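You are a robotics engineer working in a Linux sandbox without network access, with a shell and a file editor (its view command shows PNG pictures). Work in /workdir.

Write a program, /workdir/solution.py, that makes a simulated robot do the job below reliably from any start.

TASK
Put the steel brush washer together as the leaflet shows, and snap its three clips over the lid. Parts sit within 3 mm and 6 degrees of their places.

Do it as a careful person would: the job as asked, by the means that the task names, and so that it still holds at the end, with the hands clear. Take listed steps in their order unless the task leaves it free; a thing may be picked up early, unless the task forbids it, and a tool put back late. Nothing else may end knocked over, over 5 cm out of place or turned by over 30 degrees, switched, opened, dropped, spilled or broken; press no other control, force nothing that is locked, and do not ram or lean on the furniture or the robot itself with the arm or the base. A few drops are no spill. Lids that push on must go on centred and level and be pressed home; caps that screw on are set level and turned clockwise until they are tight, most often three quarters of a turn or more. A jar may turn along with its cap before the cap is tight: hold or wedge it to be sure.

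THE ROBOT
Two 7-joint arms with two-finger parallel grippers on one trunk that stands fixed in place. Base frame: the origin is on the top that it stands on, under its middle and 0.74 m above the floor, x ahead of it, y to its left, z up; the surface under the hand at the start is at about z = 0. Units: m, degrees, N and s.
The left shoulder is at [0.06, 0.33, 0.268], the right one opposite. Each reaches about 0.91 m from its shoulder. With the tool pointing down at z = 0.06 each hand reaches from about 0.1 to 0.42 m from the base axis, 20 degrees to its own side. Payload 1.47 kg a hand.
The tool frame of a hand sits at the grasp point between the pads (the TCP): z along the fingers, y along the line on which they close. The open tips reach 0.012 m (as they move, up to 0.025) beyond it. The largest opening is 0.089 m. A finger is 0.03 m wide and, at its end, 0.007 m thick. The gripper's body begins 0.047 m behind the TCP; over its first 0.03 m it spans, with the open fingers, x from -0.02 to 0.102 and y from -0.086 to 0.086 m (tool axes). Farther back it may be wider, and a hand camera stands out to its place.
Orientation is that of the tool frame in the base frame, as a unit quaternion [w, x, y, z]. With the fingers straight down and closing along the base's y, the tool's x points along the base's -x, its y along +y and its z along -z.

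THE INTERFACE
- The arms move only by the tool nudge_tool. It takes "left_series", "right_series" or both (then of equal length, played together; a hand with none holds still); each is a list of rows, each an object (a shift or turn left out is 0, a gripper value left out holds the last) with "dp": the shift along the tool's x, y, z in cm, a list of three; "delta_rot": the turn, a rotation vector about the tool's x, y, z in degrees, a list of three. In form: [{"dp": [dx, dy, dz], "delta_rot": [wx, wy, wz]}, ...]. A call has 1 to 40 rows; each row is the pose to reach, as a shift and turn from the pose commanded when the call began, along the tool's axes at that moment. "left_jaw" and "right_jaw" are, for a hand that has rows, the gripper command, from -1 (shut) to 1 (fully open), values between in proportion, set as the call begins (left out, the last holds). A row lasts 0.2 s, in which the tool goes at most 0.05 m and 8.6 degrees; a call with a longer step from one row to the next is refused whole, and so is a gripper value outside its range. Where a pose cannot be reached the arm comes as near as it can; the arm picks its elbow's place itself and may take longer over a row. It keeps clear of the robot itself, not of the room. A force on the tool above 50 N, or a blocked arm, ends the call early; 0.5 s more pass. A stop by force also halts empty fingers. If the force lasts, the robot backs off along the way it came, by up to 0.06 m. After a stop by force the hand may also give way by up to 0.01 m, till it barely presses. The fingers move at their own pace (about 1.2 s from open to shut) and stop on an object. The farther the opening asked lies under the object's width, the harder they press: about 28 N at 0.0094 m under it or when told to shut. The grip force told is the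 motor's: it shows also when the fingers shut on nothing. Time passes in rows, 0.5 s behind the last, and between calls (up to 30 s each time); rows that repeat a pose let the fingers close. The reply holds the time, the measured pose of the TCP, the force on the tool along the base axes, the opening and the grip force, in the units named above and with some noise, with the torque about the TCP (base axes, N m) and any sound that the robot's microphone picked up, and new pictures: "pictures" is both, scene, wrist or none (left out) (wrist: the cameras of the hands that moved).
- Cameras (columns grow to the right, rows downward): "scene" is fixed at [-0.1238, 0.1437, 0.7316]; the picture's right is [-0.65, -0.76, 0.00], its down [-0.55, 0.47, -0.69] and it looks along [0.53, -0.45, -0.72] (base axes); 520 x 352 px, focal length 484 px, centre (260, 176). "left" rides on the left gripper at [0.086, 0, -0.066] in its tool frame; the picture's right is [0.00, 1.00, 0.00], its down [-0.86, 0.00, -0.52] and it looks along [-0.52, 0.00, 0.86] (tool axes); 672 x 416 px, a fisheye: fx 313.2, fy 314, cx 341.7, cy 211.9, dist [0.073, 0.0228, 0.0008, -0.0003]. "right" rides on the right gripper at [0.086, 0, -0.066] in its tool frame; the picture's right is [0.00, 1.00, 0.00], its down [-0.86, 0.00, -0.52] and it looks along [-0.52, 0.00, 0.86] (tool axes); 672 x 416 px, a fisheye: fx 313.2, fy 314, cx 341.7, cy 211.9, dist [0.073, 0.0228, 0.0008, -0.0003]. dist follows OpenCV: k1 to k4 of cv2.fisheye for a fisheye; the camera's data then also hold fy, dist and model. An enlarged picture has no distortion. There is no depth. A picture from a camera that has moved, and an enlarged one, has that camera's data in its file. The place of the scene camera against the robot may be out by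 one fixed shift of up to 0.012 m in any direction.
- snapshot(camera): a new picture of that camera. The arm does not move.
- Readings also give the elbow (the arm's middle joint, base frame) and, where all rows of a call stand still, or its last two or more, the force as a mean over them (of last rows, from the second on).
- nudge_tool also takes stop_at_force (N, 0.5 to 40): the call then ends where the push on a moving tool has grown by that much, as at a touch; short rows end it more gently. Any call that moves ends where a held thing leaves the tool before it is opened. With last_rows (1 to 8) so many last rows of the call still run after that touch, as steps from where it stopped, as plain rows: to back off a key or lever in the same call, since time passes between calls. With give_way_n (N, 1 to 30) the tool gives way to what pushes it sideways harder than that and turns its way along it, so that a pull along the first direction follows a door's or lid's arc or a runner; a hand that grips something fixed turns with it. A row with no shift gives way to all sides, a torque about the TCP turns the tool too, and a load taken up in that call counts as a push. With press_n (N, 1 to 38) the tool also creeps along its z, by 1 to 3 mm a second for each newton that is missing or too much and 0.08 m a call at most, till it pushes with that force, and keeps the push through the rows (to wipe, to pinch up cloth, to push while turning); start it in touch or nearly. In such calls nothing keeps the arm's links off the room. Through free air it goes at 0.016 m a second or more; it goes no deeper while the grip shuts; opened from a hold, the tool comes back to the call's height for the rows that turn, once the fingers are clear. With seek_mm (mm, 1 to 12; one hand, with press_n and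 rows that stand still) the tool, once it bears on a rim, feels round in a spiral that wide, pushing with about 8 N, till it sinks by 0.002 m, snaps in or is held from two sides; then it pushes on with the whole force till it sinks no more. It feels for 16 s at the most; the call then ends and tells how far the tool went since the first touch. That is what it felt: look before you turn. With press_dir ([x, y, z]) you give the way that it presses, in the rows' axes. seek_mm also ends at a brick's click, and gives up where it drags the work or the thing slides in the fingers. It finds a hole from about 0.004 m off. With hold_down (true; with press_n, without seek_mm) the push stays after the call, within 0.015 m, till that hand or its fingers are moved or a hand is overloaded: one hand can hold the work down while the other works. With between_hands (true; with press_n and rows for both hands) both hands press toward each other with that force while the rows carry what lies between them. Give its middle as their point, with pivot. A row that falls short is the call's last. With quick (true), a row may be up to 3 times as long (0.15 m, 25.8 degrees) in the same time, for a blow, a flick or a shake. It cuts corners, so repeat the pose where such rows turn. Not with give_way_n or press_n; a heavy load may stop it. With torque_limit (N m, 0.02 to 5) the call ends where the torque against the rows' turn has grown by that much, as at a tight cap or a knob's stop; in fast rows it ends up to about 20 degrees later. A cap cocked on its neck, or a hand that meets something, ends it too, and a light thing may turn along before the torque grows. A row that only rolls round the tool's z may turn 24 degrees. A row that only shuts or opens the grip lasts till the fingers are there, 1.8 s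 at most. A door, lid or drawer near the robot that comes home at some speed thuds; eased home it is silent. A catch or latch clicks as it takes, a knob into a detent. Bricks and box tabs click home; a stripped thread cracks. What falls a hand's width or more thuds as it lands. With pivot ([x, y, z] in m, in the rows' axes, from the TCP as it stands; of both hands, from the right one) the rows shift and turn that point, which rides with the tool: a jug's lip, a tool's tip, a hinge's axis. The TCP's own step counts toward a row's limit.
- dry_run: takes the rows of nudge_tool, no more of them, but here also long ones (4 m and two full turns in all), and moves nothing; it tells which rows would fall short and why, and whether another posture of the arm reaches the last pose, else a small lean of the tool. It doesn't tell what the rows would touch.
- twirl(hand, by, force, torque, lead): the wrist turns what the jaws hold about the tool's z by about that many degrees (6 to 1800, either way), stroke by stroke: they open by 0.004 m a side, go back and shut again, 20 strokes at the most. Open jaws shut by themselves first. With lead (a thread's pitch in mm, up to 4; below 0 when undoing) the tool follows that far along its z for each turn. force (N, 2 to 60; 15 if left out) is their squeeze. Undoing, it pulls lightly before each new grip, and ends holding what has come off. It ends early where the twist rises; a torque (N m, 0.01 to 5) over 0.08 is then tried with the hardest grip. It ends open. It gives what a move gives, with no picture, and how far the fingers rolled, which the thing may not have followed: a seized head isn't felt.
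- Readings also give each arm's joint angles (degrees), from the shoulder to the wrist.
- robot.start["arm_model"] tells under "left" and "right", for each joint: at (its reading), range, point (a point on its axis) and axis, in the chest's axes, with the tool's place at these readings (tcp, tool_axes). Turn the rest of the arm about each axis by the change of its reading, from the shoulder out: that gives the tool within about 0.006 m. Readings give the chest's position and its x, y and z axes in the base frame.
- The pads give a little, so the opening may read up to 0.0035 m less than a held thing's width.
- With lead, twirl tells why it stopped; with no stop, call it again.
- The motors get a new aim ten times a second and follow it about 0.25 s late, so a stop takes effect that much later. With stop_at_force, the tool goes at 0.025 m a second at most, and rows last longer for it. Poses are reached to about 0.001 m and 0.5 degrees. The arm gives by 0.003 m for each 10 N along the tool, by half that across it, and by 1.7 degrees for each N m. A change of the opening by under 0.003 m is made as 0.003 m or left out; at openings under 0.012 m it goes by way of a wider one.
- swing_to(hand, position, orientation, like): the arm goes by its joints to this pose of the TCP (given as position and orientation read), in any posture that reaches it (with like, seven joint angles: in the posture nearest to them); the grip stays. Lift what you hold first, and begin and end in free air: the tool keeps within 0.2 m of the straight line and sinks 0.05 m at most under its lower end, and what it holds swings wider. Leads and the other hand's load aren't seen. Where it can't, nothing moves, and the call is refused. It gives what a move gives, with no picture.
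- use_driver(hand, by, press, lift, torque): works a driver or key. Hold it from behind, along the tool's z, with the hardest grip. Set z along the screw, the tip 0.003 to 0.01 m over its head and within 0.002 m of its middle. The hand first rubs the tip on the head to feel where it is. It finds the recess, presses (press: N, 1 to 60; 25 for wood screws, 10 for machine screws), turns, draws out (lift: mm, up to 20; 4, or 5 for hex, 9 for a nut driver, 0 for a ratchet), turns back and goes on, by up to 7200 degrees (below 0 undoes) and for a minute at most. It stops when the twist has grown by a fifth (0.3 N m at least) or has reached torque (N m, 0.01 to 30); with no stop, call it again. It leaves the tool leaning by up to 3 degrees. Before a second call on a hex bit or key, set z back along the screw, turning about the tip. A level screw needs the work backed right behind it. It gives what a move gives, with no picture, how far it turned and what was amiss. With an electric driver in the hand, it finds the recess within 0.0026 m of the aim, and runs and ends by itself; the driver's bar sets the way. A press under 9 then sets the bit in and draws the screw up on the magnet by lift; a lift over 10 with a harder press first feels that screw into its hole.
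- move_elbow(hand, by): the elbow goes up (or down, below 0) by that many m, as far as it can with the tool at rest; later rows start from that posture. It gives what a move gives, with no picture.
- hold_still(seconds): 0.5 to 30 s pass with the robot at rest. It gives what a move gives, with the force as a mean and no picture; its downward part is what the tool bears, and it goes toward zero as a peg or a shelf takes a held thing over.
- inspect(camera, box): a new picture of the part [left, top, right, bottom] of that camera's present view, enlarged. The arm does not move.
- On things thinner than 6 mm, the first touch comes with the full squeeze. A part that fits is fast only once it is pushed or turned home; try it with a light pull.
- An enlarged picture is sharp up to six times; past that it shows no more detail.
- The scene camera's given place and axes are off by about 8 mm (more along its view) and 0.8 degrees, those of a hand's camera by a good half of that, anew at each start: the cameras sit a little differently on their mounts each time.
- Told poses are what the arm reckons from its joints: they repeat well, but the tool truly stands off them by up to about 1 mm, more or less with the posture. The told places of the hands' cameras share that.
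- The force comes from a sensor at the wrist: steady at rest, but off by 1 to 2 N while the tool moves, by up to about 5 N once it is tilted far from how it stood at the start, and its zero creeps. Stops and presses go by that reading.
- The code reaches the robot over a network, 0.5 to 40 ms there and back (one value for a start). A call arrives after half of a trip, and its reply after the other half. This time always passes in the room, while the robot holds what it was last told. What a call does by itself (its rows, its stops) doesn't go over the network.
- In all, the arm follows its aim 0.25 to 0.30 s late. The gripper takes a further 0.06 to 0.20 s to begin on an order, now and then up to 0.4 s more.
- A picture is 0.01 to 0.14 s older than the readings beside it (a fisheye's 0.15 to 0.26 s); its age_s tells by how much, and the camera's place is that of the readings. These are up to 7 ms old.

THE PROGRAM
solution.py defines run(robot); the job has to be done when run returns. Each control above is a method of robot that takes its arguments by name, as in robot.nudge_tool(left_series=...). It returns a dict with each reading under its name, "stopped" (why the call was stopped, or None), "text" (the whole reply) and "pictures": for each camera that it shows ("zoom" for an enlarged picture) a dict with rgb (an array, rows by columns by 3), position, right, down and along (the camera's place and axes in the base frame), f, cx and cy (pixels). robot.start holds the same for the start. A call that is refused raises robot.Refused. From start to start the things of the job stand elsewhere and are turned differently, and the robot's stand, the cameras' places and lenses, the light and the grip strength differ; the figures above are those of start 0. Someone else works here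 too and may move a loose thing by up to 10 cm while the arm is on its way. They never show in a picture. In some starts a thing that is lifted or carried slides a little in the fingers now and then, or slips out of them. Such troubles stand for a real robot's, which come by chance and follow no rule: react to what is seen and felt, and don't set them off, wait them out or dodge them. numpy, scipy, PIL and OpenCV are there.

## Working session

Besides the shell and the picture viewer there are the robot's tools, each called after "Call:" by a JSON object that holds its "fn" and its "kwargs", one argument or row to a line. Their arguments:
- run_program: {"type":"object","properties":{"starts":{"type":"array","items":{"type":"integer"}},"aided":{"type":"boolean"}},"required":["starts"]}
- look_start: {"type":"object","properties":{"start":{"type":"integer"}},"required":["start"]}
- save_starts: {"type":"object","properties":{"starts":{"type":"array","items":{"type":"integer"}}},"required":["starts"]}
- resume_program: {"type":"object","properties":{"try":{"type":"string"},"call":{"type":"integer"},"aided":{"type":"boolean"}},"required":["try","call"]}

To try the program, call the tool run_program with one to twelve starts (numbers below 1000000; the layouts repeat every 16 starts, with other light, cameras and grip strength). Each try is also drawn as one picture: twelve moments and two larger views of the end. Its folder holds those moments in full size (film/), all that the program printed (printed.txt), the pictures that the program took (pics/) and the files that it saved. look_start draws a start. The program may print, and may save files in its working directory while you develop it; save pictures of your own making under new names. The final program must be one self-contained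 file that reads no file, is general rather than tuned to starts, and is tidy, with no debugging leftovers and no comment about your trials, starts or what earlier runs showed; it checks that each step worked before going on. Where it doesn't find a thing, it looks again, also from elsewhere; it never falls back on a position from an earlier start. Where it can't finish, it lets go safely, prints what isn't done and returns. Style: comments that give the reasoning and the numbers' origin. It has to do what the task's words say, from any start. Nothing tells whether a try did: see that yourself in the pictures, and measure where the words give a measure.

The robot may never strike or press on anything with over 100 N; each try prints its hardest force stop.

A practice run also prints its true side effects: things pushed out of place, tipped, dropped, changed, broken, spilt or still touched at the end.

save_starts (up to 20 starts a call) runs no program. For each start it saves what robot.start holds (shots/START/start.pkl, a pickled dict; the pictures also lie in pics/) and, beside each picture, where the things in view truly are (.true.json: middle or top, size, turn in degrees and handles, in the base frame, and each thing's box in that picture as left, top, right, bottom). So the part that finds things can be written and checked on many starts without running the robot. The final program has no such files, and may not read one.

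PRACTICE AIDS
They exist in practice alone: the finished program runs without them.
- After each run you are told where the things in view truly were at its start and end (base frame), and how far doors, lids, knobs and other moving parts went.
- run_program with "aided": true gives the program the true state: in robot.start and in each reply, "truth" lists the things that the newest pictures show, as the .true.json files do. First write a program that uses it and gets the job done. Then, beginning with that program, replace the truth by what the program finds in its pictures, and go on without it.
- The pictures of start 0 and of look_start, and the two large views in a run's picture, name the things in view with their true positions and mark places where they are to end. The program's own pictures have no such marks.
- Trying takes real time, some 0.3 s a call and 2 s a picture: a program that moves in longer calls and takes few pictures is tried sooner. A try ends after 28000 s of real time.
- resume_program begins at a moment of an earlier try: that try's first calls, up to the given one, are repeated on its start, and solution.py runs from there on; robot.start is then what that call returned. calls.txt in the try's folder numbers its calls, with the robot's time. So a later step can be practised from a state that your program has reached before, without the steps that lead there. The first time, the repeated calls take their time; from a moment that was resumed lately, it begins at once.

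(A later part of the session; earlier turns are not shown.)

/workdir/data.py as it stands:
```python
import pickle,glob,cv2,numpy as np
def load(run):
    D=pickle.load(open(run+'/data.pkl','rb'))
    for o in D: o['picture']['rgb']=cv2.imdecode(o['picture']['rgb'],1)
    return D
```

Call:
{"fn": "run_program", "kwargs": {
  "starts": [1,2,4,5,6,7,8],
  "aided": true
}}

```text
start 1: the program ran to its end; ended at 54 s after 39 calls; force stops 0; side effects: none; picture: runs/018_start1/film.png
truly, at the start (base frame, m): steel brush washer middle [0.302, -0.245, 0.033], turned 18.0 degrees; sieve basket middle [0.426, -0.188, 0.025], turned -42.0 degrees; blue scrubber middle [0.465, -0.494, 0.023], turned 107.0 degrees; orange sealing ring middle [0.291, -0.353, 0.018], turned -90.0 degrees; brush washer lid middle [0.311, -0.509, 0.016], turned 41.0 degrees; second toggle clip middle [0.338, -0.201, 0.033], turned to 115.0 degrees (shut 0.0, open 115.0); violet watercolour pan middle [0.307, 0.027, 0.012], turned -96.0 degrees; brush washer leaflet middle [0.614, -0.365, 0.133], turned -90.0 degrees; three well mixing dish middle [0.377, 0.097, 0.014], turned -90.0 degrees; black watercolour pan middle [0.307, 0.076, 0.012], turned -87.0 degrees; scarlet watercolour pan middle [0.243, 0.027, 0.012], turned -85.0 degrees; large pan tray middle [0.315, 0.097, 0.005], turned -90.0 degrees; sky watercolour pan middle [0.243, 0.073, 0.012], turned -96.0 degrees; third toggle clip middle [0.247, -0.23, 0.033], turned to 115.0 degrees (shut 0.0, open 115.0); maroon watercolour pan middle [0.307, 0.121, 0.012], turned -92.0 degrees; draining tray middle [0.331, -0.393, 0.007], turned -90.0 degrees
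truly, at the end (base frame, m): steel brush washer middle [0.302, -0.245, 0.033], turned 18.0 degrees; sieve basket middle [0.426, -0.188, 0.025], turned -42.0 degrees; blue scrubber middle [0.465, -0.494, 0.023], turned 107.0 degrees; orange sealing ring middle [0.291, -0.353, 0.018], turned -90.0 degrees; brush washer lid middle [0.311, -0.509, 0.016], turned 41.0 degrees; draining tray middle [0.331, -0.393, 0.007], turned -90.0 degrees; first toggle clip middle [0.318, -0.294, 0.033], turned to 115.0 degrees (shut 0.0, open 115.0); third toggle clip middle [0.247, -0.23, 0.033], turned to 115.0 degrees (shut 0.0, open 115.0); brush washer leaflet middle [0.614, -0.365, 0.133], turned -90.0 degrees; second toggle clip middle [0.338, -0.201, 0.033], turned to 115.0 degrees (shut 0.0, open 115.0); colour chart middle [0.634, 0.36, 0.133], turned -90.0 degrees
truly, parts that move: second toggle clip turns from 0 (shut) to 115 (open) degrees: 115 at the start, 115 to 115 on the way, 115 at the end; third toggle clip turns from 0 (shut) to 115 (open) degrees: 115 at the start, 115 to 115 on the way, 115 at the end; first toggle clip turns from 0 (shut) to 115 (open) degrees: 115 at the start, 115 to 115 on the way, 115 at the end

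start 2: the program ran to its end; ended at 49 s after 37 calls; force stops 0; side effects: none; picture: runs/018_start2/film.png
truly, at the start (base frame, m): steel brush washer middle [0.295, -0.057, 0.033], turned 134.0 degrees; sieve basket middle [0.409, -0.327, 0.025], turned 80.0 degrees; blue scrubber middle [0.301, -0.386, 0.023], turned -131.0 degrees; orange sealing ring middle [0.182, -0.202, 0.018], turned -79.0 degrees; brush washer lid middle [0.395, -0.183, 0.015], turned -161.0 degrees; first toggle clip middle [0.332, -0.021, 0.033], turned to 115.0 degrees (shut 0.0, open 115.0); third toggle clip middle [0.305, -0.112, 0.033], turned to 115.0 degrees (shut 0.0, open 115.0); second toggle clip middle [0.24, -0.043, 0.033], turned to 115.0 degrees (shut 0.0, open 115.0); draining tray middle [0.229, -0.233, 0.007], turned -79.0 degrees; brush washer leaflet middle [0.626, -0.266, 0.133], turned -89.0 degrees; violet watercolour pan middle [0.307, 0.127, 0.012], turned -96.0 degrees; three well mixing dish middle [0.377, 0.197, 0.014], turned -90.0 degrees; black watercolour pan middle [0.307, 0.176, 0.012], turned -87.0 degrees; scarlet watercolour pan middle [0.243, 0.127, 0.012], turned -85.0 degrees; large pan tray middle [0.315, 0.197, 0.005], turned -90.0 degrees; sky watercolour pan middle [0.243, 0.173, 0.012], turned -96.0 degrees
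truly, at the end (base frame, m): steel brush washer middle [0.295, -0.057, 0.033], turned 134.0 degrees; sieve basket middle [0.409, -0.327, 0.025], turned 80.0 degrees; blue scrubber middle [0.301, -0.386, 0.023], turned -131.0 degrees; orange sealing ring middle [0.182, -0.202, 0.018], turned -79.0 degrees; brush washer lid middle [0.395, -0.183, 0.015], turned -161.0 degrees; third toggle clip middle [0.305, -0.112, 0.033], turned to 115.0 degrees (shut 0.0, open 115.0); brush washer leaflet middle [0.626, -0.266, 0.133], turned -89.0 degrees; first toggle clip middle [0.332, -0.021, 0.033], turned to 115.0 degrees (shut 0.0, open 115.0); draining tray middle [0.229, -0.233, 0.007], turned -79.0 degrees; second toggle clip middle [0.24, -0.043, 0.033], turned to 115.0 degrees (shut 0.0, open 115.0); violet watercolour pan middle [0.307, 0.127, 0.012], turned -96.0 degrees; scarlet watercolour pan middle [0.243, 0.127, 0.012], turned -85.0 degrees; three well mixing dish middle [0.377, 0.197, 0.014], turned -90.0 degrees; sky watercolour pan middle [0.243, 0.173, 0.012], turned -96.0 degrees; large pan tray middle [0.315, 0.197, 0.005], turned -90.0 degrees
truly, parts that move: first toggle clip turns from 0 (shut) to 115 (open) degrees: 115 at the start, 115 to 115 on the way, 115 at the end; third toggle clip turns from 0 (shut) to 115 (open) degrees: 115 at the start, 115 to 115 on the way, 115 at the end; second toggle clip turns from 0 (shut) to 115 (open) degrees: 115 at the start, 115 to 115 on the way, 115 at the end

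start 4: the program ran to its end; ended at 49 s after 38 calls; force stops 0; side effects: none; picture: runs/018_start4/film.png
truly, at the start (base frame, m): steel brush washer middle [0.283, -0.121, 0.033], turned -99.0 degrees; sieve basket middle [0.155, -0.173, 0.025], turned 18.0 degrees; blue scrubber middle [0.441, -0.158, 0.023], turned -110.0 degrees; orange sealing ring middle [0.295, -0.255, 0.018], turned -90.0 degrees; brush washer lid middle [0.419, -0.436, 0.015], turned 71.0 degrees; third toggle clip middle [0.32, -0.078, 0.033], turned to 115.0 degrees (shut 0.0, open 115.0); draining tray middle [0.335, -0.295, 0.007], turned -90.0 degrees; second toggle clip middle [0.305, -0.173, 0.033], turned to 115.0 degrees (shut 0.0, open 115.0); violet watercolour pan middle [0.307, 0.127, 0.012], turned -96.0 degrees; brush washer leaflet middle [0.602, -0.265, 0.133], turned -91.0 degrees; three well mixing dish middle [0.377, 0.197, 0.014], turned -90.0 degrees; first toggle clip middle [0.231, -0.113, 0.033], turned to 115.0 degrees (shut 0.0, open 115.0); black watercolour pan middle [0.307, 0.175, 0.012], turned -87.0 degrees; scarlet watercolour pan middle [0.243, 0.126, 0.012], turned -85.0 degrees; large pan tray middle [0.315, 0.197, 0.005], turned -90.0 degrees; maroon watercolour pan middle [0.307, 0.221, 0.012], turned -92.0 degrees
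truly, at the end (base frame, m): steel brush washer middle [0.283, -0.121, 0.033], turned -99.0 degrees; sieve basket middle [0.155, -0.173, 0.025], turned 18.0 degrees; blue scrubber middle [0.441, -0.158, 0.023], turned -110.0 degrees; orange sealing ring middle [0.295, -0.255, 0.018], turned -90.0 degrees; brush washer lid middle [0.419, -0.436, 0.015], turned 71.0 degrees; draining tray middle [0.335, -0.295, 0.007], turned -90.0 degrees; brush washer leaflet middle [0.602, -0.265, 0.133], turned -91.0 degrees; second toggle clip middle [0.305, -0.173, 0.033], turned to 115.0 degrees (shut 0.0, open 115.0); third toggle clip middle [0.32, -0.078, 0.033], turned to 115.0 degrees (shut 0.0, open 115.0); first toggle clip middle [0.231, -0.113, 0.033], turned to 115.0 degrees (shut 0.0, open 115.0); colour chart middle [0.634, 0.46, 0.133], turned -90.0 degrees
truly, parts that move: third toggle clip turns from 0 (shut) to 115 (open) degrees: 115 at the start, 115 to 115 on the way, 115 at the end; second toggle clip turns from 0 (shut) to 115 (open) degrees: 115 at the start, 115 to 115 on the way, 115 at the end; first toggle clip turns from 0 (shut) to 115 (open) degrees: 115 at the start, 115 to 115 on the way, 115 at the end

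start 5: the program ran to its end; ended at 51 s after 40 calls; force stops 0; side effects: none; picture: runs/018_start5/film.png
truly, at the start (base frame, m): steel brush washer middle [0.321, -0.06, 0.033], turned 178.0 degrees; sieve basket middle [0.18, -0.215, 0.025], turned -37.0 degrees; blue scrubber middle [0.419, -0.062, 0.023], turned 78.0 degrees; orange sealing ring middle [0.295, -0.255, 0.018], turned -90.0 degrees; brush washer lid middle [0.383, -0.434, 0.015], turned 58.0 degrees; draining tray middle [0.335, -0.295, 0.007], turned -90.0 degrees; third toggle clip middle [0.368, -0.092, 0.033], turned to 115.0 degrees (shut 0.0, open 115.0); first toggle clip middle [0.322, -0.008, 0.033], turned to 115.0 degrees (shut 0.0, open 115.0); second toggle clip middle [0.272, -0.089, 0.033], turned to 115.0 degrees (shut 0.0, open 115.0); brush washer leaflet middle [0.606, -0.236, 0.133], turned -84.0 degrees; violet watercolour pan middle [0.307, 0.127, 0.012], turned -96.0 degrees; three well mixing dish middle [0.377, 0.197, 0.014], turned -90.0 degrees; black watercolour pan middle [0.307, 0.176, 0.012], turned -87.0 degrees; scarlet watercolour pan middle [0.243, 0.127, 0.012], turned -85.0 degrees; large pan tray middle [0.315, 0.197, 0.005], turned -90.0 degrees
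truly, at the end (base frame, m): steel brush washer middle [0.321, -0.06, 0.033], turned 178.0 degrees; sieve basket middle [0.18, -0.215, 0.025], turned -37.0 degrees; blue scrubber middle [0.419, -0.062, 0.023], turned 78.0 degrees; orange sealing ring middle [0.295, -0.255, 0.018], turned -90.0 degrees; brush washer lid middle [0.383, -0.434, 0.015], turned 58.0 degrees; draining tray middle [0.335, -0.295, 0.007], turned -90.0 degrees; brush washer leaflet middle [0.606, -0.236, 0.133], turned -84.0 degrees; third toggle clip middle [0.368, -0.092, 0.033], turned to 115.0 degrees (shut 0.0, open 115.0); second toggle clip middle [0.272, -0.089, 0.033], turned to 115.0 degrees (shut 0.0, open 115.0); first toggle clip middle [0.322, -0.008, 0.033], turned to 115.0 degrees (shut 0.0, open 115.0); colour chart middle [0.634, 0.46, 0.133], turned -90.0 degrees
truly, parts that move: third toggle clip turns from 0 (shut) to 115 (open) degrees: 115 at the start, 115 to 115 on the way, 115 at the end; first toggle clip turns from 0 (shut) to 115 (open) degrees: 115 at the start, 115 to 115 on the way, 115 at the end; second toggle clip turns from 0 (shut) to 115 (open) degrees: 115 at the start, 115 to 115 on the way, 115 at the end

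start 6: the program ran to its end; ended at 41 s after 33 calls; force stops 0; side effects: none; picture: runs/018_start6/film.png
truly, at the start (base frame, m): steel brush washer middle [0.287, -0.014, 0.033], turned -132.0 degrees; sieve basket middle [0.373, -0.371, 0.025], turned 130.0 degrees; blue scrubber middle [0.394, -0.276, 0.023], turned -162.0 degrees; orange sealing ring middle [0.206, -0.151, 0.018], turned -109.0 degrees; brush washer lid middle [0.214, -0.406, 0.015], turned 18.0 degrees; third toggle clip middle [0.342, 0.001, 0.033], turned to 115.0 degrees (shut 0.0, open 115.0); brush washer leaflet middle [0.614, -0.201, 0.133], turned -86.0 degrees; second toggle clip middle [0.278, -0.07, 0.033], turned to 115.0 degrees (shut 0.0, open 115.0); first toggle clip middle [0.248, 0.02, 0.033], turned to 115.0 degrees (shut 0.0, open 115.0); violet watercolour pan middle [0.307, 0.127, 0.012], turned -96.0 degrees; draining tray middle [0.231, -0.202, 0.007], turned -109.0 degrees; three well mixing dish middle [0.377, 0.197, 0.014], turned -90.0 degrees; black watercolour pan middle [0.307, 0.175, 0.012], turned -87.0 degrees; scarlet watercolour pan middle [0.243, 0.126, 0.012], turned -85.0 degrees; large pan tray middle [0.315, 0.197, 0.005], turned -90.0 degrees; sky watercolour pan middle [0.243, 0.172, 0.012], turned -96.0 degrees
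truly, at the end (base frame, m): steel brush washer middle [0.287, -0.014, 0.033], turned -132.0 degrees; sieve basket middle [0.373, -0.371, 0.025], turned 130.0 degrees; blue scrubber middle [0.394, -0.276, 0.023], turned -162.0 degrees; orange sealing ring middle [0.206, -0.151, 0.018], turned -109.0 degrees; brush washer lid middle [0.214, -0.406, 0.015], turned 18.0 degrees; draining tray middle [0.231, -0.202, 0.007], turned -109.0 degrees; second toggle clip middle [0.278, -0.07, 0.033], turned to 115.0 degrees (shut 0.0, open 115.0); brush washer leaflet middle [0.614, -0.201, 0.133], turned -86.0 degrees; third toggle clip middle [0.342, 0.001, 0.033], turned to 115.0 degrees (shut 0.0, open 115.0); first toggle clip middle [0.248, 0.02, 0.033], turned to 115.0 degrees (shut 0.0, open 115.0); colour chart middle [0.634, 0.46, 0.133], turned -90.0 degrees
truly, parts that move: third toggle clip turns from 0 (shut) to 115 (open) degrees: 115 at the start, 115 to 115 on the way, 115 at the end; second toggle clip turns from 0 (shut) to 115 (open) degrees: 115 at the start, 115 to 115 on the way, 115 at the end; first toggle clip turns from 0 (shut) to 115 (open) degrees: 115 at the start, 115 to 115 on the way, 115 at the end

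start 7: the program ran to its end; ended at 43 s after 34 calls; force stops 0; side effects: none; picture: runs/018_start7/film.png
truly, at the start (base frame, m): steel brush washer middle [0.315, -0.171, 0.033], turned -25.0 degrees; sieve basket middle [0.445, -0.363, 0.025], turned 172.0 degrees; blue scrubber middle [0.139, -0.512, 0.023], turned 82.0 degrees; orange sealing ring middle [0.319, -0.47, 0.018], turned -102.0 degrees; brush washer lid middle [0.278, -0.311, 0.015], turned 177.0 degrees; second toggle clip middle [0.371, -0.162, 0.033], turned to 115.0 degrees (shut 0.0, open 115.0); three well mixing dish middle [0.377, -0.003, 0.014], turned -90.0 degrees; third toggle clip middle [0.284, -0.123, 0.033], turned to 115.0 degrees (shut 0.0, open 115.0); violet watercolour pan middle [0.307, -0.073, 0.012], turned -96.0 degrees; black watercolour pan middle [0.307, -0.025, 0.012], turned -87.0 degrees; large pan tray middle [0.315, -0.003, 0.005], turned -90.0 degrees; maroon watercolour pan middle [0.307, 0.021, 0.012], turned -92.0 degrees; first toggle clip middle [0.294, -0.218, 0.033], turned to 115.0 degrees (shut 0.0, open 115.0); forest watercolour pan middle [0.307, 0.065, 0.012], turned -97.0 degrees; scarlet watercolour pan middle [0.243, -0.074, 0.012], turned -85.0 degrees; sky watercolour pan middle [0.243, -0.028, 0.012], turned -96.0 degrees
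truly, at the end (base frame, m): steel brush washer middle [0.315, -0.171, 0.033], turned -25.0 degrees; sieve basket middle [0.445, -0.363, 0.025], turned 172.0 degrees; blue scrubber middle [0.139, -0.512, 0.023], turned 82.0 degrees; orange sealing ring middle [0.319, -0.47, 0.018], turned -102.0 degrees; brush washer lid middle [0.278, -0.311, 0.015], turned 177.0 degrees; first toggle clip middle [0.294, -0.218, 0.033], turned to 115.0 degrees (shut 0.0, open 115.0); second toggle clip middle [0.371, -0.162, 0.033], turned to 115.0 degrees (shut 0.0, open 115.0); third toggle clip middle [0.284, -0.123, 0.033], turned to 115.0 degrees (shut 0.0, open 115.0); draining tray middle [0.349, -0.518, 0.007], turned -102.0 degrees; violet watercolour pan middle [0.307, -0.073, 0.012], turned -96.0 degrees; scarlet watercolour pan middle [0.243, -0.074, 0.012], turned -85.0 degrees; black watercolour pan middle [0.307, -0.025, 0.012], turned -87.0 degrees; sky watercolour pan middle [0.243, -0.028, 0.012], turned -96.0 degrees; brush washer leaflet middle [0.607, -0.466, 0.133], turned -89.0 degrees; large pan tray middle [0.315, -0.003, 0.005], turned -90.0 degrees; three well mixing dish middle [0.377, -0.003, 0.014], turned -90.0 degrees
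truly, parts that move: second toggle clip turns from 0 (shut) to 115 (open) degrees: 115 at the start, 115 to 115 on the way, 115 at the end; third toggle clip turns from 0 (shut) to 115 (open) degrees: 115 at the start, 115 to 115 on the way, 115 at the end; first toggle clip turns from 0 (shut) to 115 (open) degrees: 115 at the start, 115 to 115 on the way, 115 at the end

start 8: the program ran to its end; ended at 60 s after 43 calls; force stops 0; side effects: none; picture: runs/018_start8/film.png
truly, at the start (base frame, m): steel brush washer middle [0.206, -0.102, 0.033], turned 119.0 degrees; sieve basket middle [0.417, -0.076, 0.025], turned 97.0 degrees; blue scrubber middle [0.474, -0.327, 0.023], turned -82.0 degrees; orange sealing ring middle [0.295, -0.255, 0.018], turned -90.0 degrees; brush washer lid middle [0.181, -0.253, 0.015], turned -164.0 degrees; draining tray middle [0.335, -0.295, 0.007], turned -90.0 degrees; first toggle clip middle [0.251, -0.077, 0.033], turned to 115.0 degrees (shut 0.0, open 115.0); third toggle clip middle [0.202, -0.158, 0.033], turned to 115.0 degrees (shut 0.0, open 115.0); second toggle clip middle [0.156, -0.075, 0.033], turned to 115.0 degrees (shut 0.0, open 115.0); brush washer leaflet middle [0.623, -0.232, 0.133], turned -92.0 degrees; violet watercolour pan middle [0.307, 0.127, 0.012], turned -96.0 degrees; scarlet watercolour pan middle [0.243, 0.127, 0.012], turned -85.0 degrees; black watercolour pan middle [0.307, 0.176, 0.012], turned -87.0 degrees; three well mixing dish middle [0.377, 0.197, 0.014], turned -90.0 degrees; sky watercolour pan middle [0.243, 0.173, 0.012], turned -96.0 degrees; large pan tray middle [0.315, 0.197, 0.005], turned -90.0 degrees
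truly, at the end (base frame, m): steel brush washer middle [0.206, -0.102, 0.033], turned 119.0 degrees; sieve basket middle [0.417, -0.076, 0.025], turned 97.0 degrees; blue scrubber middle [0.474, -0.327, 0.023], turned -82.0 degrees; orange sealing ring middle [0.295, -0.255, 0.018], turned -90.0 degrees; brush washer lid middle [0.181, -0.253, 0.015], turned -164.0 degrees; third toggle clip middle [0.202, -0.158, 0.033], turned to 115.0 degrees (shut 0.0, open 115.0); draining tray middle [0.335, -0.295, 0.007], turned -90.0 degrees; first toggle clip middle [0.251, -0.077, 0.033], turned to 115.0 degrees (shut 0.0, open 115.0); second toggle clip middle [0.156, -0.075, 0.033], turned to 115.0 degrees (shut 0.0, open 115.0); brush washer leaflet middle [0.623, -0.232, 0.133], turned -92.0 degrees; scarlet watercolour pan middle [0.243, 0.127, 0.012], turned -85.0 degrees; violet watercolour pan middle [0.307, 0.127, 0.012], turned -96.0 degrees
truly, parts that move: first toggle clip turns from 0 (shut) to 115 (open) degrees: 115 at the start, 115 to 115 on the way, 115 at the end; third toggle clip turns from 0 (shut) to 115 (open) degrees: 115 at the start, 115 to 115 on the way, 115 at the end; second toggle clip turns from 0 (shut) to 115 (open) degrees: 115 at the start, 115 to 115 on the way, 115 at the end
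```

Call:
{"fn": "run_program", "kwargs": {
  "starts": [9,10,11,12,13,14,15],
  "aided": true
}}

```text
start 9: the program ran to its end; ended at 56 s after 41 calls; force stops 0; side effects: none; picture: runs/019_start9/film.png
truly, at the start (base frame, m): steel brush washer middle [0.345, -0.106, 0.033], turned -30.0 degrees; sieve basket middle [0.221, -0.051, 0.025], turned 7.0 degrees; blue scrubber middle [0.251, -0.25, 0.029], turned 98.0 degrees; orange sealing ring middle [0.179, -0.26, 0.018], turned -77.0 degrees; brush washer lid middle [0.418, -0.308, 0.015], turned -23.0 degrees; second toggle clip middle [0.402, -0.104, 0.033], turned to 115.0 degrees (shut 0.0, open 115.0); third toggle clip middle [0.319, -0.056, 0.033], turned to 115.0 degrees (shut 0.0, open 115.0); first toggle clip middle [0.319, -0.151, 0.033], turned to 115.0 degrees (shut 0.0, open 115.0); draining tray middle [0.227, -0.29, 0.007], turned -77.0 degrees; brush washer leaflet middle [0.59, -0.185, 0.133], turned -94.0 degrees; violet watercolour pan middle [0.307, 0.127, 0.012], turned -96.0 degrees; scarlet watercolour pan middle [0.243, 0.126, 0.012], turned -85.0 degrees; black watercolour pan middle [0.307, 0.175, 0.012], turned -87.0 degrees; three well mixing dish middle [0.377, 0.197, 0.014], turned -90.0 degrees; sky watercolour pan middle [0.243, 0.172, 0.012], turned -96.0 degrees; large pan tray middle [0.315, 0.197, 0.005], turned -90.0 degrees
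truly, at the end (base frame, m): steel brush washer middle [0.345, -0.106, 0.033], turned -30.0 degrees; sieve basket middle [0.221, -0.051, 0.025], turned 7.0 degrees; blue scrubber middle [0.251, -0.25, 0.029], turned 98.0 degrees; orange sealing ring middle [0.179, -0.26, 0.018], turned -77.0 degrees; brush washer lid middle [0.418, -0.308, 0.015], turned -23.0 degrees; brush washer leaflet middle [0.59, -0.185, 0.133], turned -94.0 degrees; first toggle clip middle [0.319, -0.151, 0.033], turned to 115.0 degrees (shut 0.0, open 115.0); second toggle clip middle [0.402, -0.104, 0.033], turned to 115.0 degrees (shut 0.0, open 115.0); draining tray middle [0.227, -0.29, 0.007], turned -77.0 degrees; third toggle clip middle [0.319, -0.056, 0.033], turned to 115.0 degrees (shut 0.0, open 115.0); colour chart middle [0.634, 0.46, 0.133], turned -90.0 degrees
truly, parts that move: second toggle clip turns from 0 (shut) to 115 (open) degrees: 115 at the start, 115 to 115 on the way, 115 at the end; third toggle clip turns from 0 (shut) to 115 (open) degrees: 115 at the start, 115 to 115 on the way, 115 at the end; first toggle clip turns from 0 (shut) to 115 (open) degrees: 115 at the start, 115 to 115 on the way, 115 at the end

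start 10: the program ran to its end; ended at 55 s after 41 calls; force stops 0; side effects: none; picture: runs/019_start10/film.png
truly, at the start (base frame, m): steel brush washer middle [0.284, -0.08, 0.033], turned -105.0 degrees; sieve basket middle [0.328, -0.173, 0.025], turned -96.0 degrees; blue scrubber middle [0.211, -0.259, 0.023], turned 85.0 degrees; orange sealing ring middle [0.311, -0.333, 0.018], turned -92.0 degrees; brush washer lid middle [0.147, -0.489, 0.015], turned -58.0 degrees; third toggle clip middle [0.326, -0.042, 0.033], turned to 115.0 degrees (shut 0.0, open 115.0); second toggle clip middle [0.301, -0.134, 0.033], turned to 115.0 degrees (shut 0.0, open 115.0); draining tray middle [0.35, -0.374, 0.007], turned -92.0 degrees; first toggle clip middle [0.234, -0.066, 0.033], turned to 115.0 degrees (shut 0.0, open 115.0); violet watercolour pan middle [0.307, 0.027, 0.012], turned -96.0 degrees; brush washer leaflet middle [0.585, -0.248, 0.133], turned -95.0 degrees; three well mixing dish middle [0.377, 0.097, 0.014], turned -90.0 degrees; black watercolour pan middle [0.307, 0.076, 0.012], turned -87.0 degrees; scarlet watercolour pan middle [0.243, 0.027, 0.012], turned -85.0 degrees; large pan tray middle [0.315, 0.097, 0.005], turned -90.0 degrees; sky watercolour pan middle [0.243, 0.073, 0.012], turned -96.0 degrees
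truly, at the end (base frame, m): steel brush washer middle [0.284, -0.08, 0.033], turned -105.0 degrees; sieve basket middle [0.328, -0.173, 0.025], turned -96.0 degrees; blue scrubber middle [0.211, -0.259, 0.023], turned 85.0 degrees; orange sealing ring middle [0.311, -0.333, 0.018], turned -92.0 degrees; brush washer lid middle [0.147, -0.489, 0.015], turned -58.0 degrees; draining tray middle [0.35, -0.374, 0.007], turned -92.0 degrees; second toggle clip middle [0.301, -0.134, 0.033], turned to 115.0 degrees (shut 0.0, open 115.0); colour chart middle [0.634, 0.36, 0.133], turned -90.0 degrees
truly, parts that move: third toggle clip turns from 0 (shut) to 115 (open) degrees: 115 at the start, 115 to 115 on the way, 115 at the end; second toggle clip turns from 0 (shut) to 115 (open) degrees: 115 at the start, 115 to 115 on the way, 115 at the end; first toggle clip turns from 0 (shut) to 115 (open) degrees: 115 at the start, 115 to 115 on the way, 115 at the end

start 11: the program ran to its end; ended at 46 s after 37 calls; force stops 0; side effects: none; picture: runs/019_start11/film.png
truly, at the start (base frame, m): steel brush washer middle [0.26, -0.083, 0.033], turned 157.0 degrees; sieve basket middle [0.412, -0.382, 0.025], turned -43.0 degrees; blue scrubber middle [0.127, -0.493, 0.023], turned -116.0 degrees; orange sealing ring middle [0.245, -0.355, 0.018], turned -90.0 degrees; brush washer lid middle [0.309, -0.215, 0.015], turned -73.0 degrees; brush washer leaflet middle [0.564, -0.365, 0.133], turned -90.0 degrees; first toggle clip middle [0.281, -0.035, 0.033], turned to 115.0 degrees (shut 0.0, open 115.0); third toggle clip middle [0.292, -0.13, 0.033], turned to 115.0 degrees (shut 0.0, open 115.0); three well mixing dish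 middle [0.327, 0.097, 0.014], turned -90.0 degrees; violet watercolour pan middle [0.257, 0.027, 0.012], turned -96.0 degrees; draining tray middle [0.285, -0.395, 0.007], turned -90.0 degrees; second toggle clip middle [0.204, -0.092, 0.033], turned to 115.0 degrees (shut 0.0, open 115.0); black watercolour pan middle [0.257, 0.075, 0.012], turned -87.0 degrees; large pan tray middle [0.265, 0.097, 0.005], turned -90.0 degrees; maroon watercolour pan middle [0.257, 0.121, 0.012], turned -92.0 degrees; scarlet watercolour pan middle [0.193, 0.026, 0.012], turned -85.0 degrees
truly, at the end (base frame, m): steel brush washer middle [0.26, -0.083, 0.033], turned 157.0 degrees; sieve basket middle [0.412, -0.382, 0.025], turned -43.0 degrees; orange sealing ring middle [0.245, -0.355, 0.018], turned -90.0 degrees; brush washer lid middle [0.309, -0.215, 0.015], turned -73.0 degrees; third toggle clip middle [0.292, -0.13, 0.033], turned to 115.0 degrees (shut 0.0, open 115.0); second toggle clip middle [0.204, -0.092, 0.033], turned to 115.0 degrees (shut 0.0, open 115.0); first toggle clip middle [0.281, -0.035, 0.033], turned to 115.0 degrees (shut 0.0, open 115.0); draining tray middle [0.285, -0.395, 0.007], turned -90.0 degrees; violet watercolour pan middle [0.257, 0.027, 0.012], turned -96.0 degrees; brush washer leaflet middle [0.564, -0.365, 0.133], turned -90.0 degrees; scarlet watercolour pan middle [0.193, 0.026, 0.012], turned -85.0 degrees; black watercolour pan middle [0.257, 0.075, 0.012], turned -87.0 degrees; three well mixing dish middle [0.327, 0.097, 0.014], turned -90.0 degrees; sky watercolour pan middle [0.193, 0.072, 0.012], turned -96.0 degrees; large pan tray middle [0.265, 0.097, 0.005], turned -90.0 degrees; maroon watercolour pan middle [0.257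, 0.121, 0.012], turned -92.0 degrees
truly, parts that move: first toggle clip turns from 0 (shut) to 115 (open) degrees: 115 at the start, 115 to 115 on the way, 115 at the end; third toggle clip turns from 0 (shut) to 115 (open) degrees: 115 at the start, 115 to 115 on the way, 115 at the end; second toggle clip turns from 0 (shut) to 115 (open) degrees: 115 at the start, 115 to 115 on the way, 115 at the end

start 12: the program ran to its end; ended at 59 s after 43 calls; force stops 0; side effects: none; picture: runs/019_start12/film.png
truly, at the start (base frame, m): steel brush washer middle [0.258, -0.183, 0.033], turned 121.0 degrees; sieve basket middle [0.451, -0.179, 0.025], turned 141.0 degrees; blue scrubber middle [0.365, -0.2, 0.023], turned 100.0 degrees; orange sealing ring middle [0.343, -0.364, 0.018], turned -95.0 degrees; brush washer lid middle [0.178, -0.432, 0.015], turned -24.0 degrees; first toggle clip middle [0.303, -0.156, 0.033], turned to 115.0 degrees (shut 0.0, open 115.0); draining tray middle [0.379, -0.407, 0.007], turned -95.0 degrees; violet watercolour pan middle [0.307, 0.027, 0.012], turned -96.0 degrees; three well mixing dish middle [0.377, 0.097, 0.014], turned -90.0 degrees; black watercolour pan middle [0.307, 0.075, 0.012], turned -87.0 degrees; scarlet watercolour pan middle [0.243, 0.026, 0.012], turned -85.0 degrees; third toggle clip middle [0.257, -0.24, 0.033], turned to 115.0 degrees (shut 0.0, open 115.0); second toggle clip middle [0.208, -0.158, 0.033], turned to 115.0 degrees (shut 0.0, open 115.0); large pan tray middle [0.315, 0.097, 0.005], turned -90.0 degrees; maroon watercolour pan middle [0.307, 0.121, 0.012], turned -92.0 degrees; sky watercolour pan middle [0.243, 0.072, 0.012], turned -96.0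 degrees
truly, at the end (base frame, m): steel brush washer middle [0.258, -0.183, 0.033], turned 121.0 degrees; sieve basket middle [0.451, -0.179, 0.025], turned 141.0 degrees; blue scrubber middle [0.365, -0.2, 0.023], turned 100.0 degrees; orange sealing ring middle [0.343, -0.364, 0.018], turned -95.0 degrees; brush washer lid middle [0.178, -0.432, 0.015], turned -24.0 degrees; third toggle clip middle [0.257, -0.24, 0.033], turned to 115.0 degrees (shut 0.0, open 115.0); draining tray middle [0.379, -0.407, 0.007], turned -95.0 degrees; second toggle clip middle [0.208, -0.158, 0.033], turned to 115.0 degrees (shut 0.0, open 115.0); first toggle clip middle [0.303, -0.156, 0.033], turned to 115.0 degrees (shut 0.0, open 115.0); colour chart middle [0.634, 0.36, 0.133], turned -90.0 degrees
truly, parts that move: first toggle clip turns from 0 (shut) to 115 (open) degrees: 115 at the start, 115 to 115 on the way, 115 at the end; third toggle clip turns from 0 (shut) to 115 (open) degrees: 115 at the start, 115 to 115 on the way, 115 at the end; second toggle clip turns from 0 (shut) to 115 (open) degrees: 115 at the start, 115 to 115 on the way, 115 at the end

start 13: the program ran to its end; ended at 44 s after 37 calls; force stops 0; side effects: none; picture: runs/019_start13/film.png
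truly, at the start (base frame, m): steel brush washer middle [0.399, -0.127, 0.033], turned -36.0 degrees; sieve basket middle [0.277, -0.031, 0.025], turned 176.0 degrees; blue scrubber middle [0.446, -0.282, 0.023], turned 1.0 degrees; orange sealing ring middle [0.295, -0.255, 0.018], turned -90.0 degrees; brush washer lid middle [0.151, -0.24, 0.015], turned 96.0 degrees; draining tray middle [0.335, -0.295, 0.007], turned -90.0 degrees; third toggle clip middle [0.378, -0.075, 0.033], turned to 115.0 degrees (shut 0.0, open 115.0); second toggle clip middle [0.456, -0.13, 0.033], turned to 115.0 degrees (shut 0.0, open 115.0); first toggle clip middle [0.369, -0.17, 0.033], turned to 115.0 degrees (shut 0.0, open 115.0); brush washer leaflet middle [0.595, -0.239, 0.133], turned -86.0 degrees; violet watercolour pan middle [0.307, 0.127, 0.012], turned -96.0 degrees; three well mixing dish middle [0.377, 0.197, 0.014], turned -90.0 degrees; black watercolour pan middle [0.307, 0.176, 0.012], turned -87.0 degrees; scarlet watercolour pan middle [0.243, 0.127, 0.012], turned -85.0 degrees; large pan tray middle [0.315, 0.197, 0.005], turned -90.0 degrees; maroon watercolour pan middle [0.307, 0.221, 0.012], turned -92.0 degrees
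truly, at the end (base frame, m): steel brush washer middle [0.399, -0.127, 0.033], turned -36.0 degrees; sieve basket middle [0.277, -0.031, 0.025], turned 176.0 degrees; blue scrubber middle [0.446, -0.282, 0.023], turned 1.0 degrees; orange sealing ring middle [0.295, -0.255, 0.018], turned -90.0 degrees; brush washer lid middle [0.151, -0.24, 0.015], turned 96.0 degrees; draining tray middle [0.335, -0.295, 0.007], turned -90.0 degrees; first toggle clip middle [0.369, -0.17, 0.033], turned to 115.0 degrees (shut 0.0, open 115.0); third toggle clip middle [0.378, -0.075, 0.033], turned to 115.0 degrees (shut 0.0, open 115.0); second toggle clip middle [0.456, -0.13, 0.033], turned to 115.0 degrees (shut 0.0, open 115.0); scarlet watercolour pan middle [0.243, 0.127, 0.012], turned -85.0 degrees; brush washer leaflet middle [0.595, -0.239, 0.133], turned -86.0 degrees; violet watercolour pan middle [0.307, 0.127, 0.012], turned -96.0 degrees; sky watercolour pan middle [0.243, 0.173, 0.012], turned -96.0 degrees
truly, parts that move: third toggle clip turns from 0 (shut) to 115 (open) degrees: 115 at the start, 115 to 115 on the way, 115 at the end; second toggle clip turns from 0 (shut) to 115 (open) degrees: 115 at the start, 115 to 115 on the way, 115 at the end; first toggle clip turns from 0 (shut) to 115 (open) degrees: 115 at the start, 115 to 115 on the way, 115 at the end

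start 14: the program ran to its end; ended at 46 s after 37 calls; force stops 0; side effects: none; picture: runs/019_start14/film.png
truly, at the start (base frame, m): steel brush washer middle [0.411, -0.089, 0.033], turned 26.0 degrees; sieve basket middle [0.29, -0.122, 0.025], turned 17.0 degrees; blue scrubber middle [0.466, -0.31, 0.023], turned -127.0 degrees; orange sealing ring middle [0.295, -0.255, 0.018], turned -90.0 degrees; brush washer lid middle [0.187, -0.238, 0.015], turned 99.0 degrees; second toggle clip middle [0.44, -0.04, 0.033], turned to 115.0 degrees (shut 0.0, open 115.0); first toggle clip middle [0.434, -0.135, 0.033], turned to 115.0 degrees (shut 0.0, open 115.0); third toggle clip middle [0.355, -0.083, 0.033], turned to 115.0 degrees (shut 0.0, open 115.0); draining tray middle [0.335, -0.295, 0.007], turned -90.0 degrees; brush washer leaflet middle [0.622, -0.252, 0.133], turned -87.0 degrees; violet watercolour pan middle [0.307, 0.127, 0.012], turned -96.0 degrees; three well mixing dish middle [0.377, 0.197, 0.014], turned -90.0 degrees; black watercolour pan middle [0.307, 0.175, 0.012], turned -87.0 degrees; scarlet watercolour pan middle [0.243, 0.126, 0.012], turned -85.0 degrees; large pan tray middle [0.315, 0.197, 0.005], turned -90.0 degrees; sky watercolour pan middle [0.243, 0.172, 0.012], turned -96.0 degrees
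truly, at the end (base frame, m): steel brush washer middle [0.411, -0.089, 0.033], turned 26.0 degrees; sieve basket middle [0.29, -0.122, 0.025], turned 17.0 degrees; blue scrubber middle [0.466, -0.31, 0.023], turned -127.0 degrees; orange sealing ring middle [0.295, -0.255, 0.018], turned -90.0 degrees; brush washer lid middle [0.187, -0.238, 0.015], turned 99.0 degrees; draining tray middle [0.335, -0.295, 0.007], turned -90.0 degrees; third toggle clip middle [0.355, -0.083, 0.033], turned to 115.0 degrees (shut 0.0, open 115.0); first toggle clip middle [0.434, -0.135, 0.033], turned to 115.0 degrees (shut 0.0, open 115.0); second toggle clip middle [0.44, -0.04, 0.033], turned to 115.0 degrees (shut 0.0, open 115.0); scarlet watercolour pan middle [0.243, 0.126, 0.012], turned -85.0 degrees; brush washer leaflet middle [0.622, -0.252, 0.133], turned -87.0 degrees; violet watercolour pan middle [0.307, 0.127, 0.012], turned -96.0 degrees; sky watercolour pan middle [0.243, 0.172, 0.012], turned -96.0 degrees
truly, parts that move: second toggle clip turns from 0 (shut) to 115 (open) degrees: 115 at the start, 115 to 115 on the way, 115 at the end; first toggle clip turns from 0 (shut) to 115 (open) degrees: 115 at the start, 115 to 115 on the way, 115 at the end; third toggle clip turns from 0 (shut) to 115 (open) degrees: 115 at the start, 115 to 115 on the way, 115 at the end

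start 15: the program ran to its end; ended at 47 s after 37 calls; force stops 0; side effects: none; picture: runs/019_start15/film.png
truly, at the start (base frame, m): steel brush washer middle [0.399, -0.098, 0.033], turned -170.0 degrees; sieve basket middle [0.181, -0.193, 0.025], turned 2.0 degrees; blue scrubber middle [0.266, -0.085, 0.023], turned 87.0 degrees; orange sealing ring middle [0.361, -0.291, 0.018], turned -108.0 degrees; brush washer lid middle [0.167, -0.297, 0.015], turned -94.0 degrees; third toggle clip middle [0.451, -0.12, 0.033], turned to 115.0 degrees (shut 0.0, open 115.0); draining tray middle [0.386, -0.342, 0.007], turned -108.0 degrees; first toggle clip middle [0.39, -0.047, 0.033], turned to 115.0 degrees (shut 0.0, open 115.0); second toggle clip middle [0.357, -0.136, 0.033], turned to 115.0 degrees (shut 0.0, open 115.0); three well mixing dish middle [0.377, 0.147, 0.014], turned -90.0 degrees; violet watercolour pan middle [0.307, 0.077, 0.012], turned -96.0 degrees; brush washer leaflet middle [0.625, -0.302, 0.133], turned -89.0 degrees; black watercolour pan middle [0.307, 0.126, 0.012], turned -87.0 degrees; large pan tray middle [0.315, 0.147, 0.005], turned -90.0 degrees; maroon watercolour pan middle [0.307, 0.171, 0.012], turned -92.0 degrees; scarlet watercolour pan middle [0.243, 0.077, 0.012], turned -85.0 degrees
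truly, at the end (base frame, m): steel brush washer middle [0.399, -0.098, 0.033], turned -170.0 degrees; sieve basket middle [0.181, -0.193, 0.025], turned 2.0 degrees; blue scrubber middle [0.266, -0.085, 0.023], turned 87.0 degrees; orange sealing ring middle [0.361, -0.291, 0.018], turned -108.0 degrees; brush washer lid middle [0.167, -0.297, 0.015], turned -94.0 degrees; second toggle clip middle [0.357, -0.136, 0.033], turned to 115.0 degrees (shut 0.0, open 115.0); draining tray middle [0.386, -0.342, 0.007], turned -108.0 degrees; first toggle clip middle [0.39, -0.047, 0.033], turned to 115.0 degrees (shut 0.0, open 115.0); third toggle clip middle [0.451, -0.12, 0.033], turned to 115.0 degrees (shut 0.0, open 115.0); scarlet watercolour pan middle [0.243, 0.077, 0.012], turned -85.0 degrees; violet watercolour pan middle [0.307, 0.077, 0.012], turned -96.0 degrees; sky watercolour pan middle [0.243, 0.123, 0.012], turned -96.0 degrees; black watercolour pan middle [0.307, 0.126, 0.012], turned -87.0 degrees; brush washer leaflet middle [0.625, -0.302, 0.133], turned -89.0 degrees
truly, parts that move: third toggle clip turns from 0 (shut) to 115 (open) degrees: 115 at the start, 115 to 115 on the way, 115 at the end; first toggle clip turns from 0 (shut) to 115 (open) degrees: 115 at the start, 115 to 115 on the way, 115 at the end; second toggle clip turns from 0 (shut) to 115 (open) degrees: 115 at the start, 115 to 115 on the way, 115 at the end
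```

```bash
cd /workdir && export OMP_NUM_THREADS=1 OPENBLAS_NUM_THREADS=1 && cat >> data.py <<'E'
RUNS={int(r.split('start')[1]):r for r in sorted(glob.glob('/workdir/runs/01[789]_start*'))}
def get(s): return load(RUNS[s])
E
cat > v0.py <<'E'
import data,cv2,numpy as np
def rect(o,z=0.0,px=.0015,x0=.05,x1=.62,y0=-.78,y1=.12):
    P=o['picture'];A=np.column_stack([P[k] for k in('right','down','along')])
    X,Y=np.meshgrid(np.arange(x1,x0,-px),np.arange(y1,y0,-px),indexing='ij')
    c=(np.stack([X,Y,X*0+z],-1)-P['position'])@A
    r=np.hypot(c[...,0],c[...,1]);a=np.arctan2(r,c[...,2]);g=a*np.polyval([*P['dist'][::-1],1],a*a)/r
    return cv2.remap(P['rgb'],(P['cx']-.5+P['f']*c[...,0]*g).astype('f4'),(P['cy']-.5+P['fy']*c[...,1]*g).astype('f4'),cv2.INTER_LINEAR)
if __name__=='__main__':
  rows=[]
  for s in (1,7,8,11):
    D=data.get(s);rows.append(np.hstack([rect(o) for o in D if o['tag']=='survey'][::-1]))
  cv2.imwrite('pics/v0.png',np.vstack(rows)[...,::-1])
E
python v0.py; python -c "
import cv2;print(cv2.imread('/workdir/pics/v0.png').shape)"
```

```text
(1520, 1200, 3)
```

View /workdir/pics/v0.png

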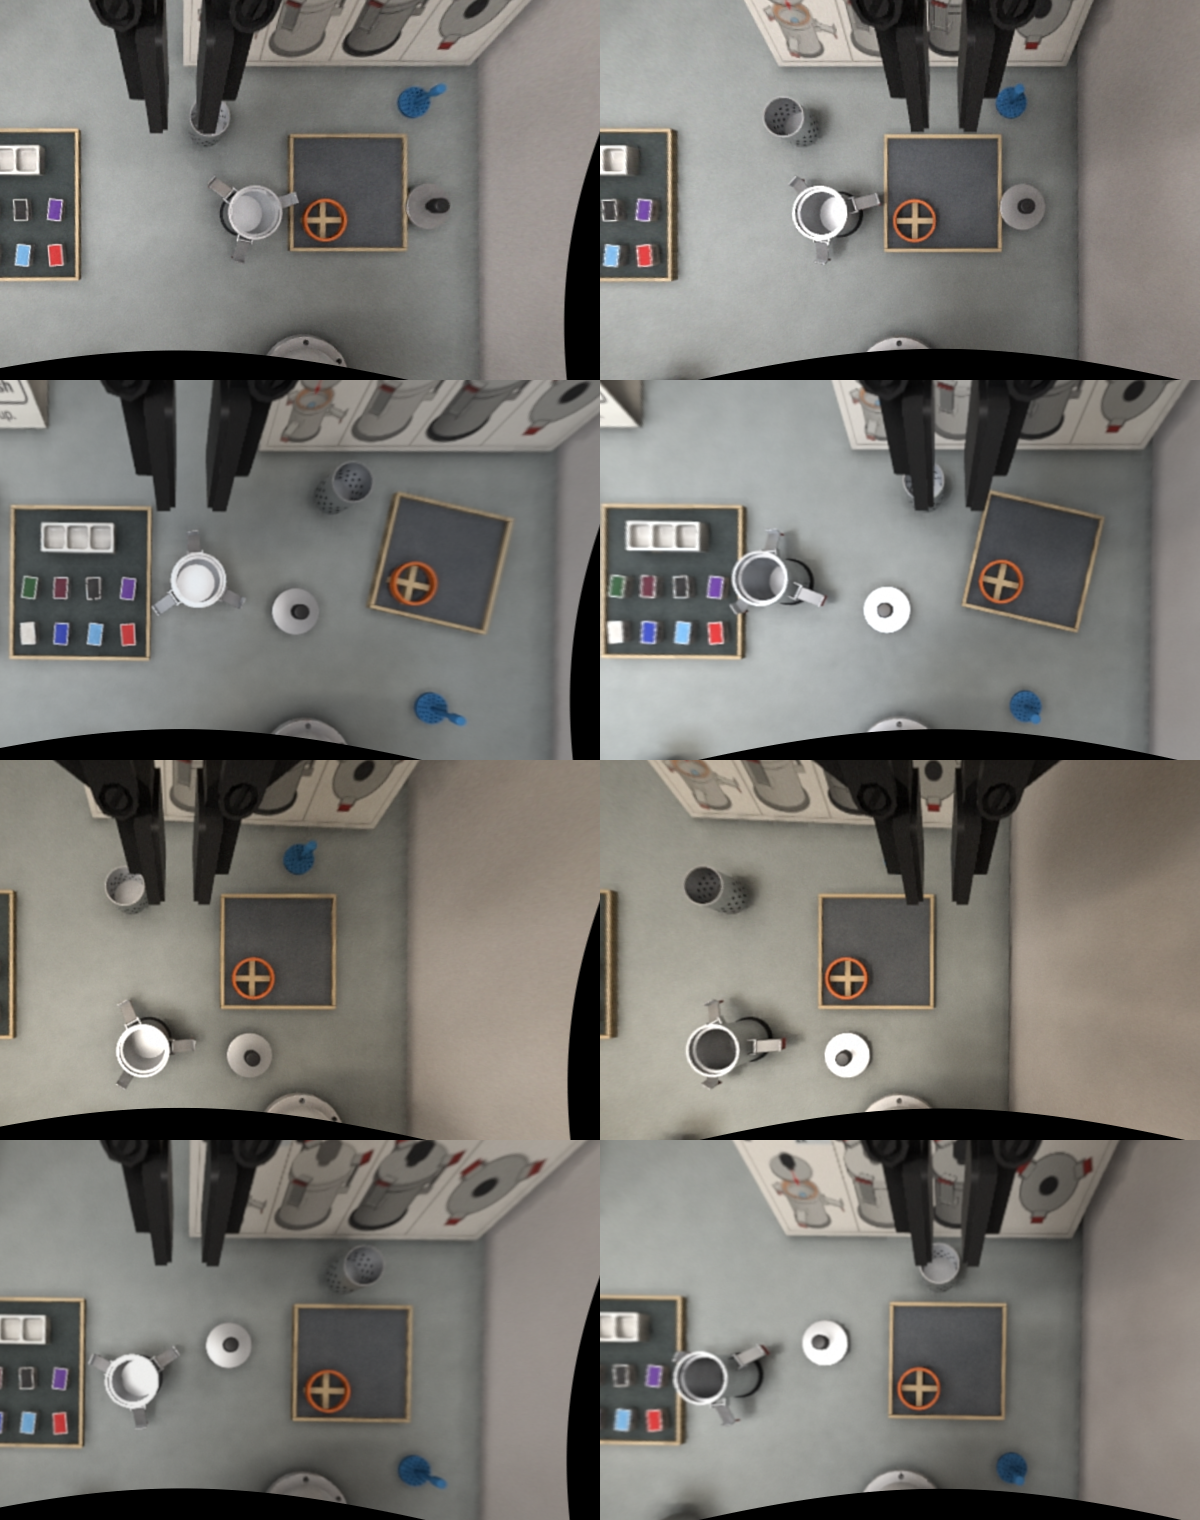

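```bash
cd /workdir && export OMP_NUM_THREADS=1 OPENBLAS_NUM_THREADS=1 && cat > v1.py <<'E'
import data,cv2,numpy as np,sys
rows=[]
for s in map(int,sys.argv[1:]):
    D=data.get(s);r=[]
    for t in('pot','basket','scrubber','ring','lid'):
        o=[o for o in D if o['tag']==t][0];im=o['picture']['rgb'];print(t,im.shape,o['picture']['f'])
        r.append(cv2.resize(im,(380,380),interpolation=cv2.INTER_AREA))
    rows.append(np.hstack(r))
cv2.imwrite('pics/v1.png',np.vstack(rows)[...,::-1])
E
python v1.py 1 7 9 12 | head -5
```

```text
pot (672, 672, 3) 656.2
basket (672, 672, 3) 1038.0
scrubber (672, 672, 3) 1057.8
ring (672, 672, 3) 1083.7
lid (672, 672, 3) 1096.3
```

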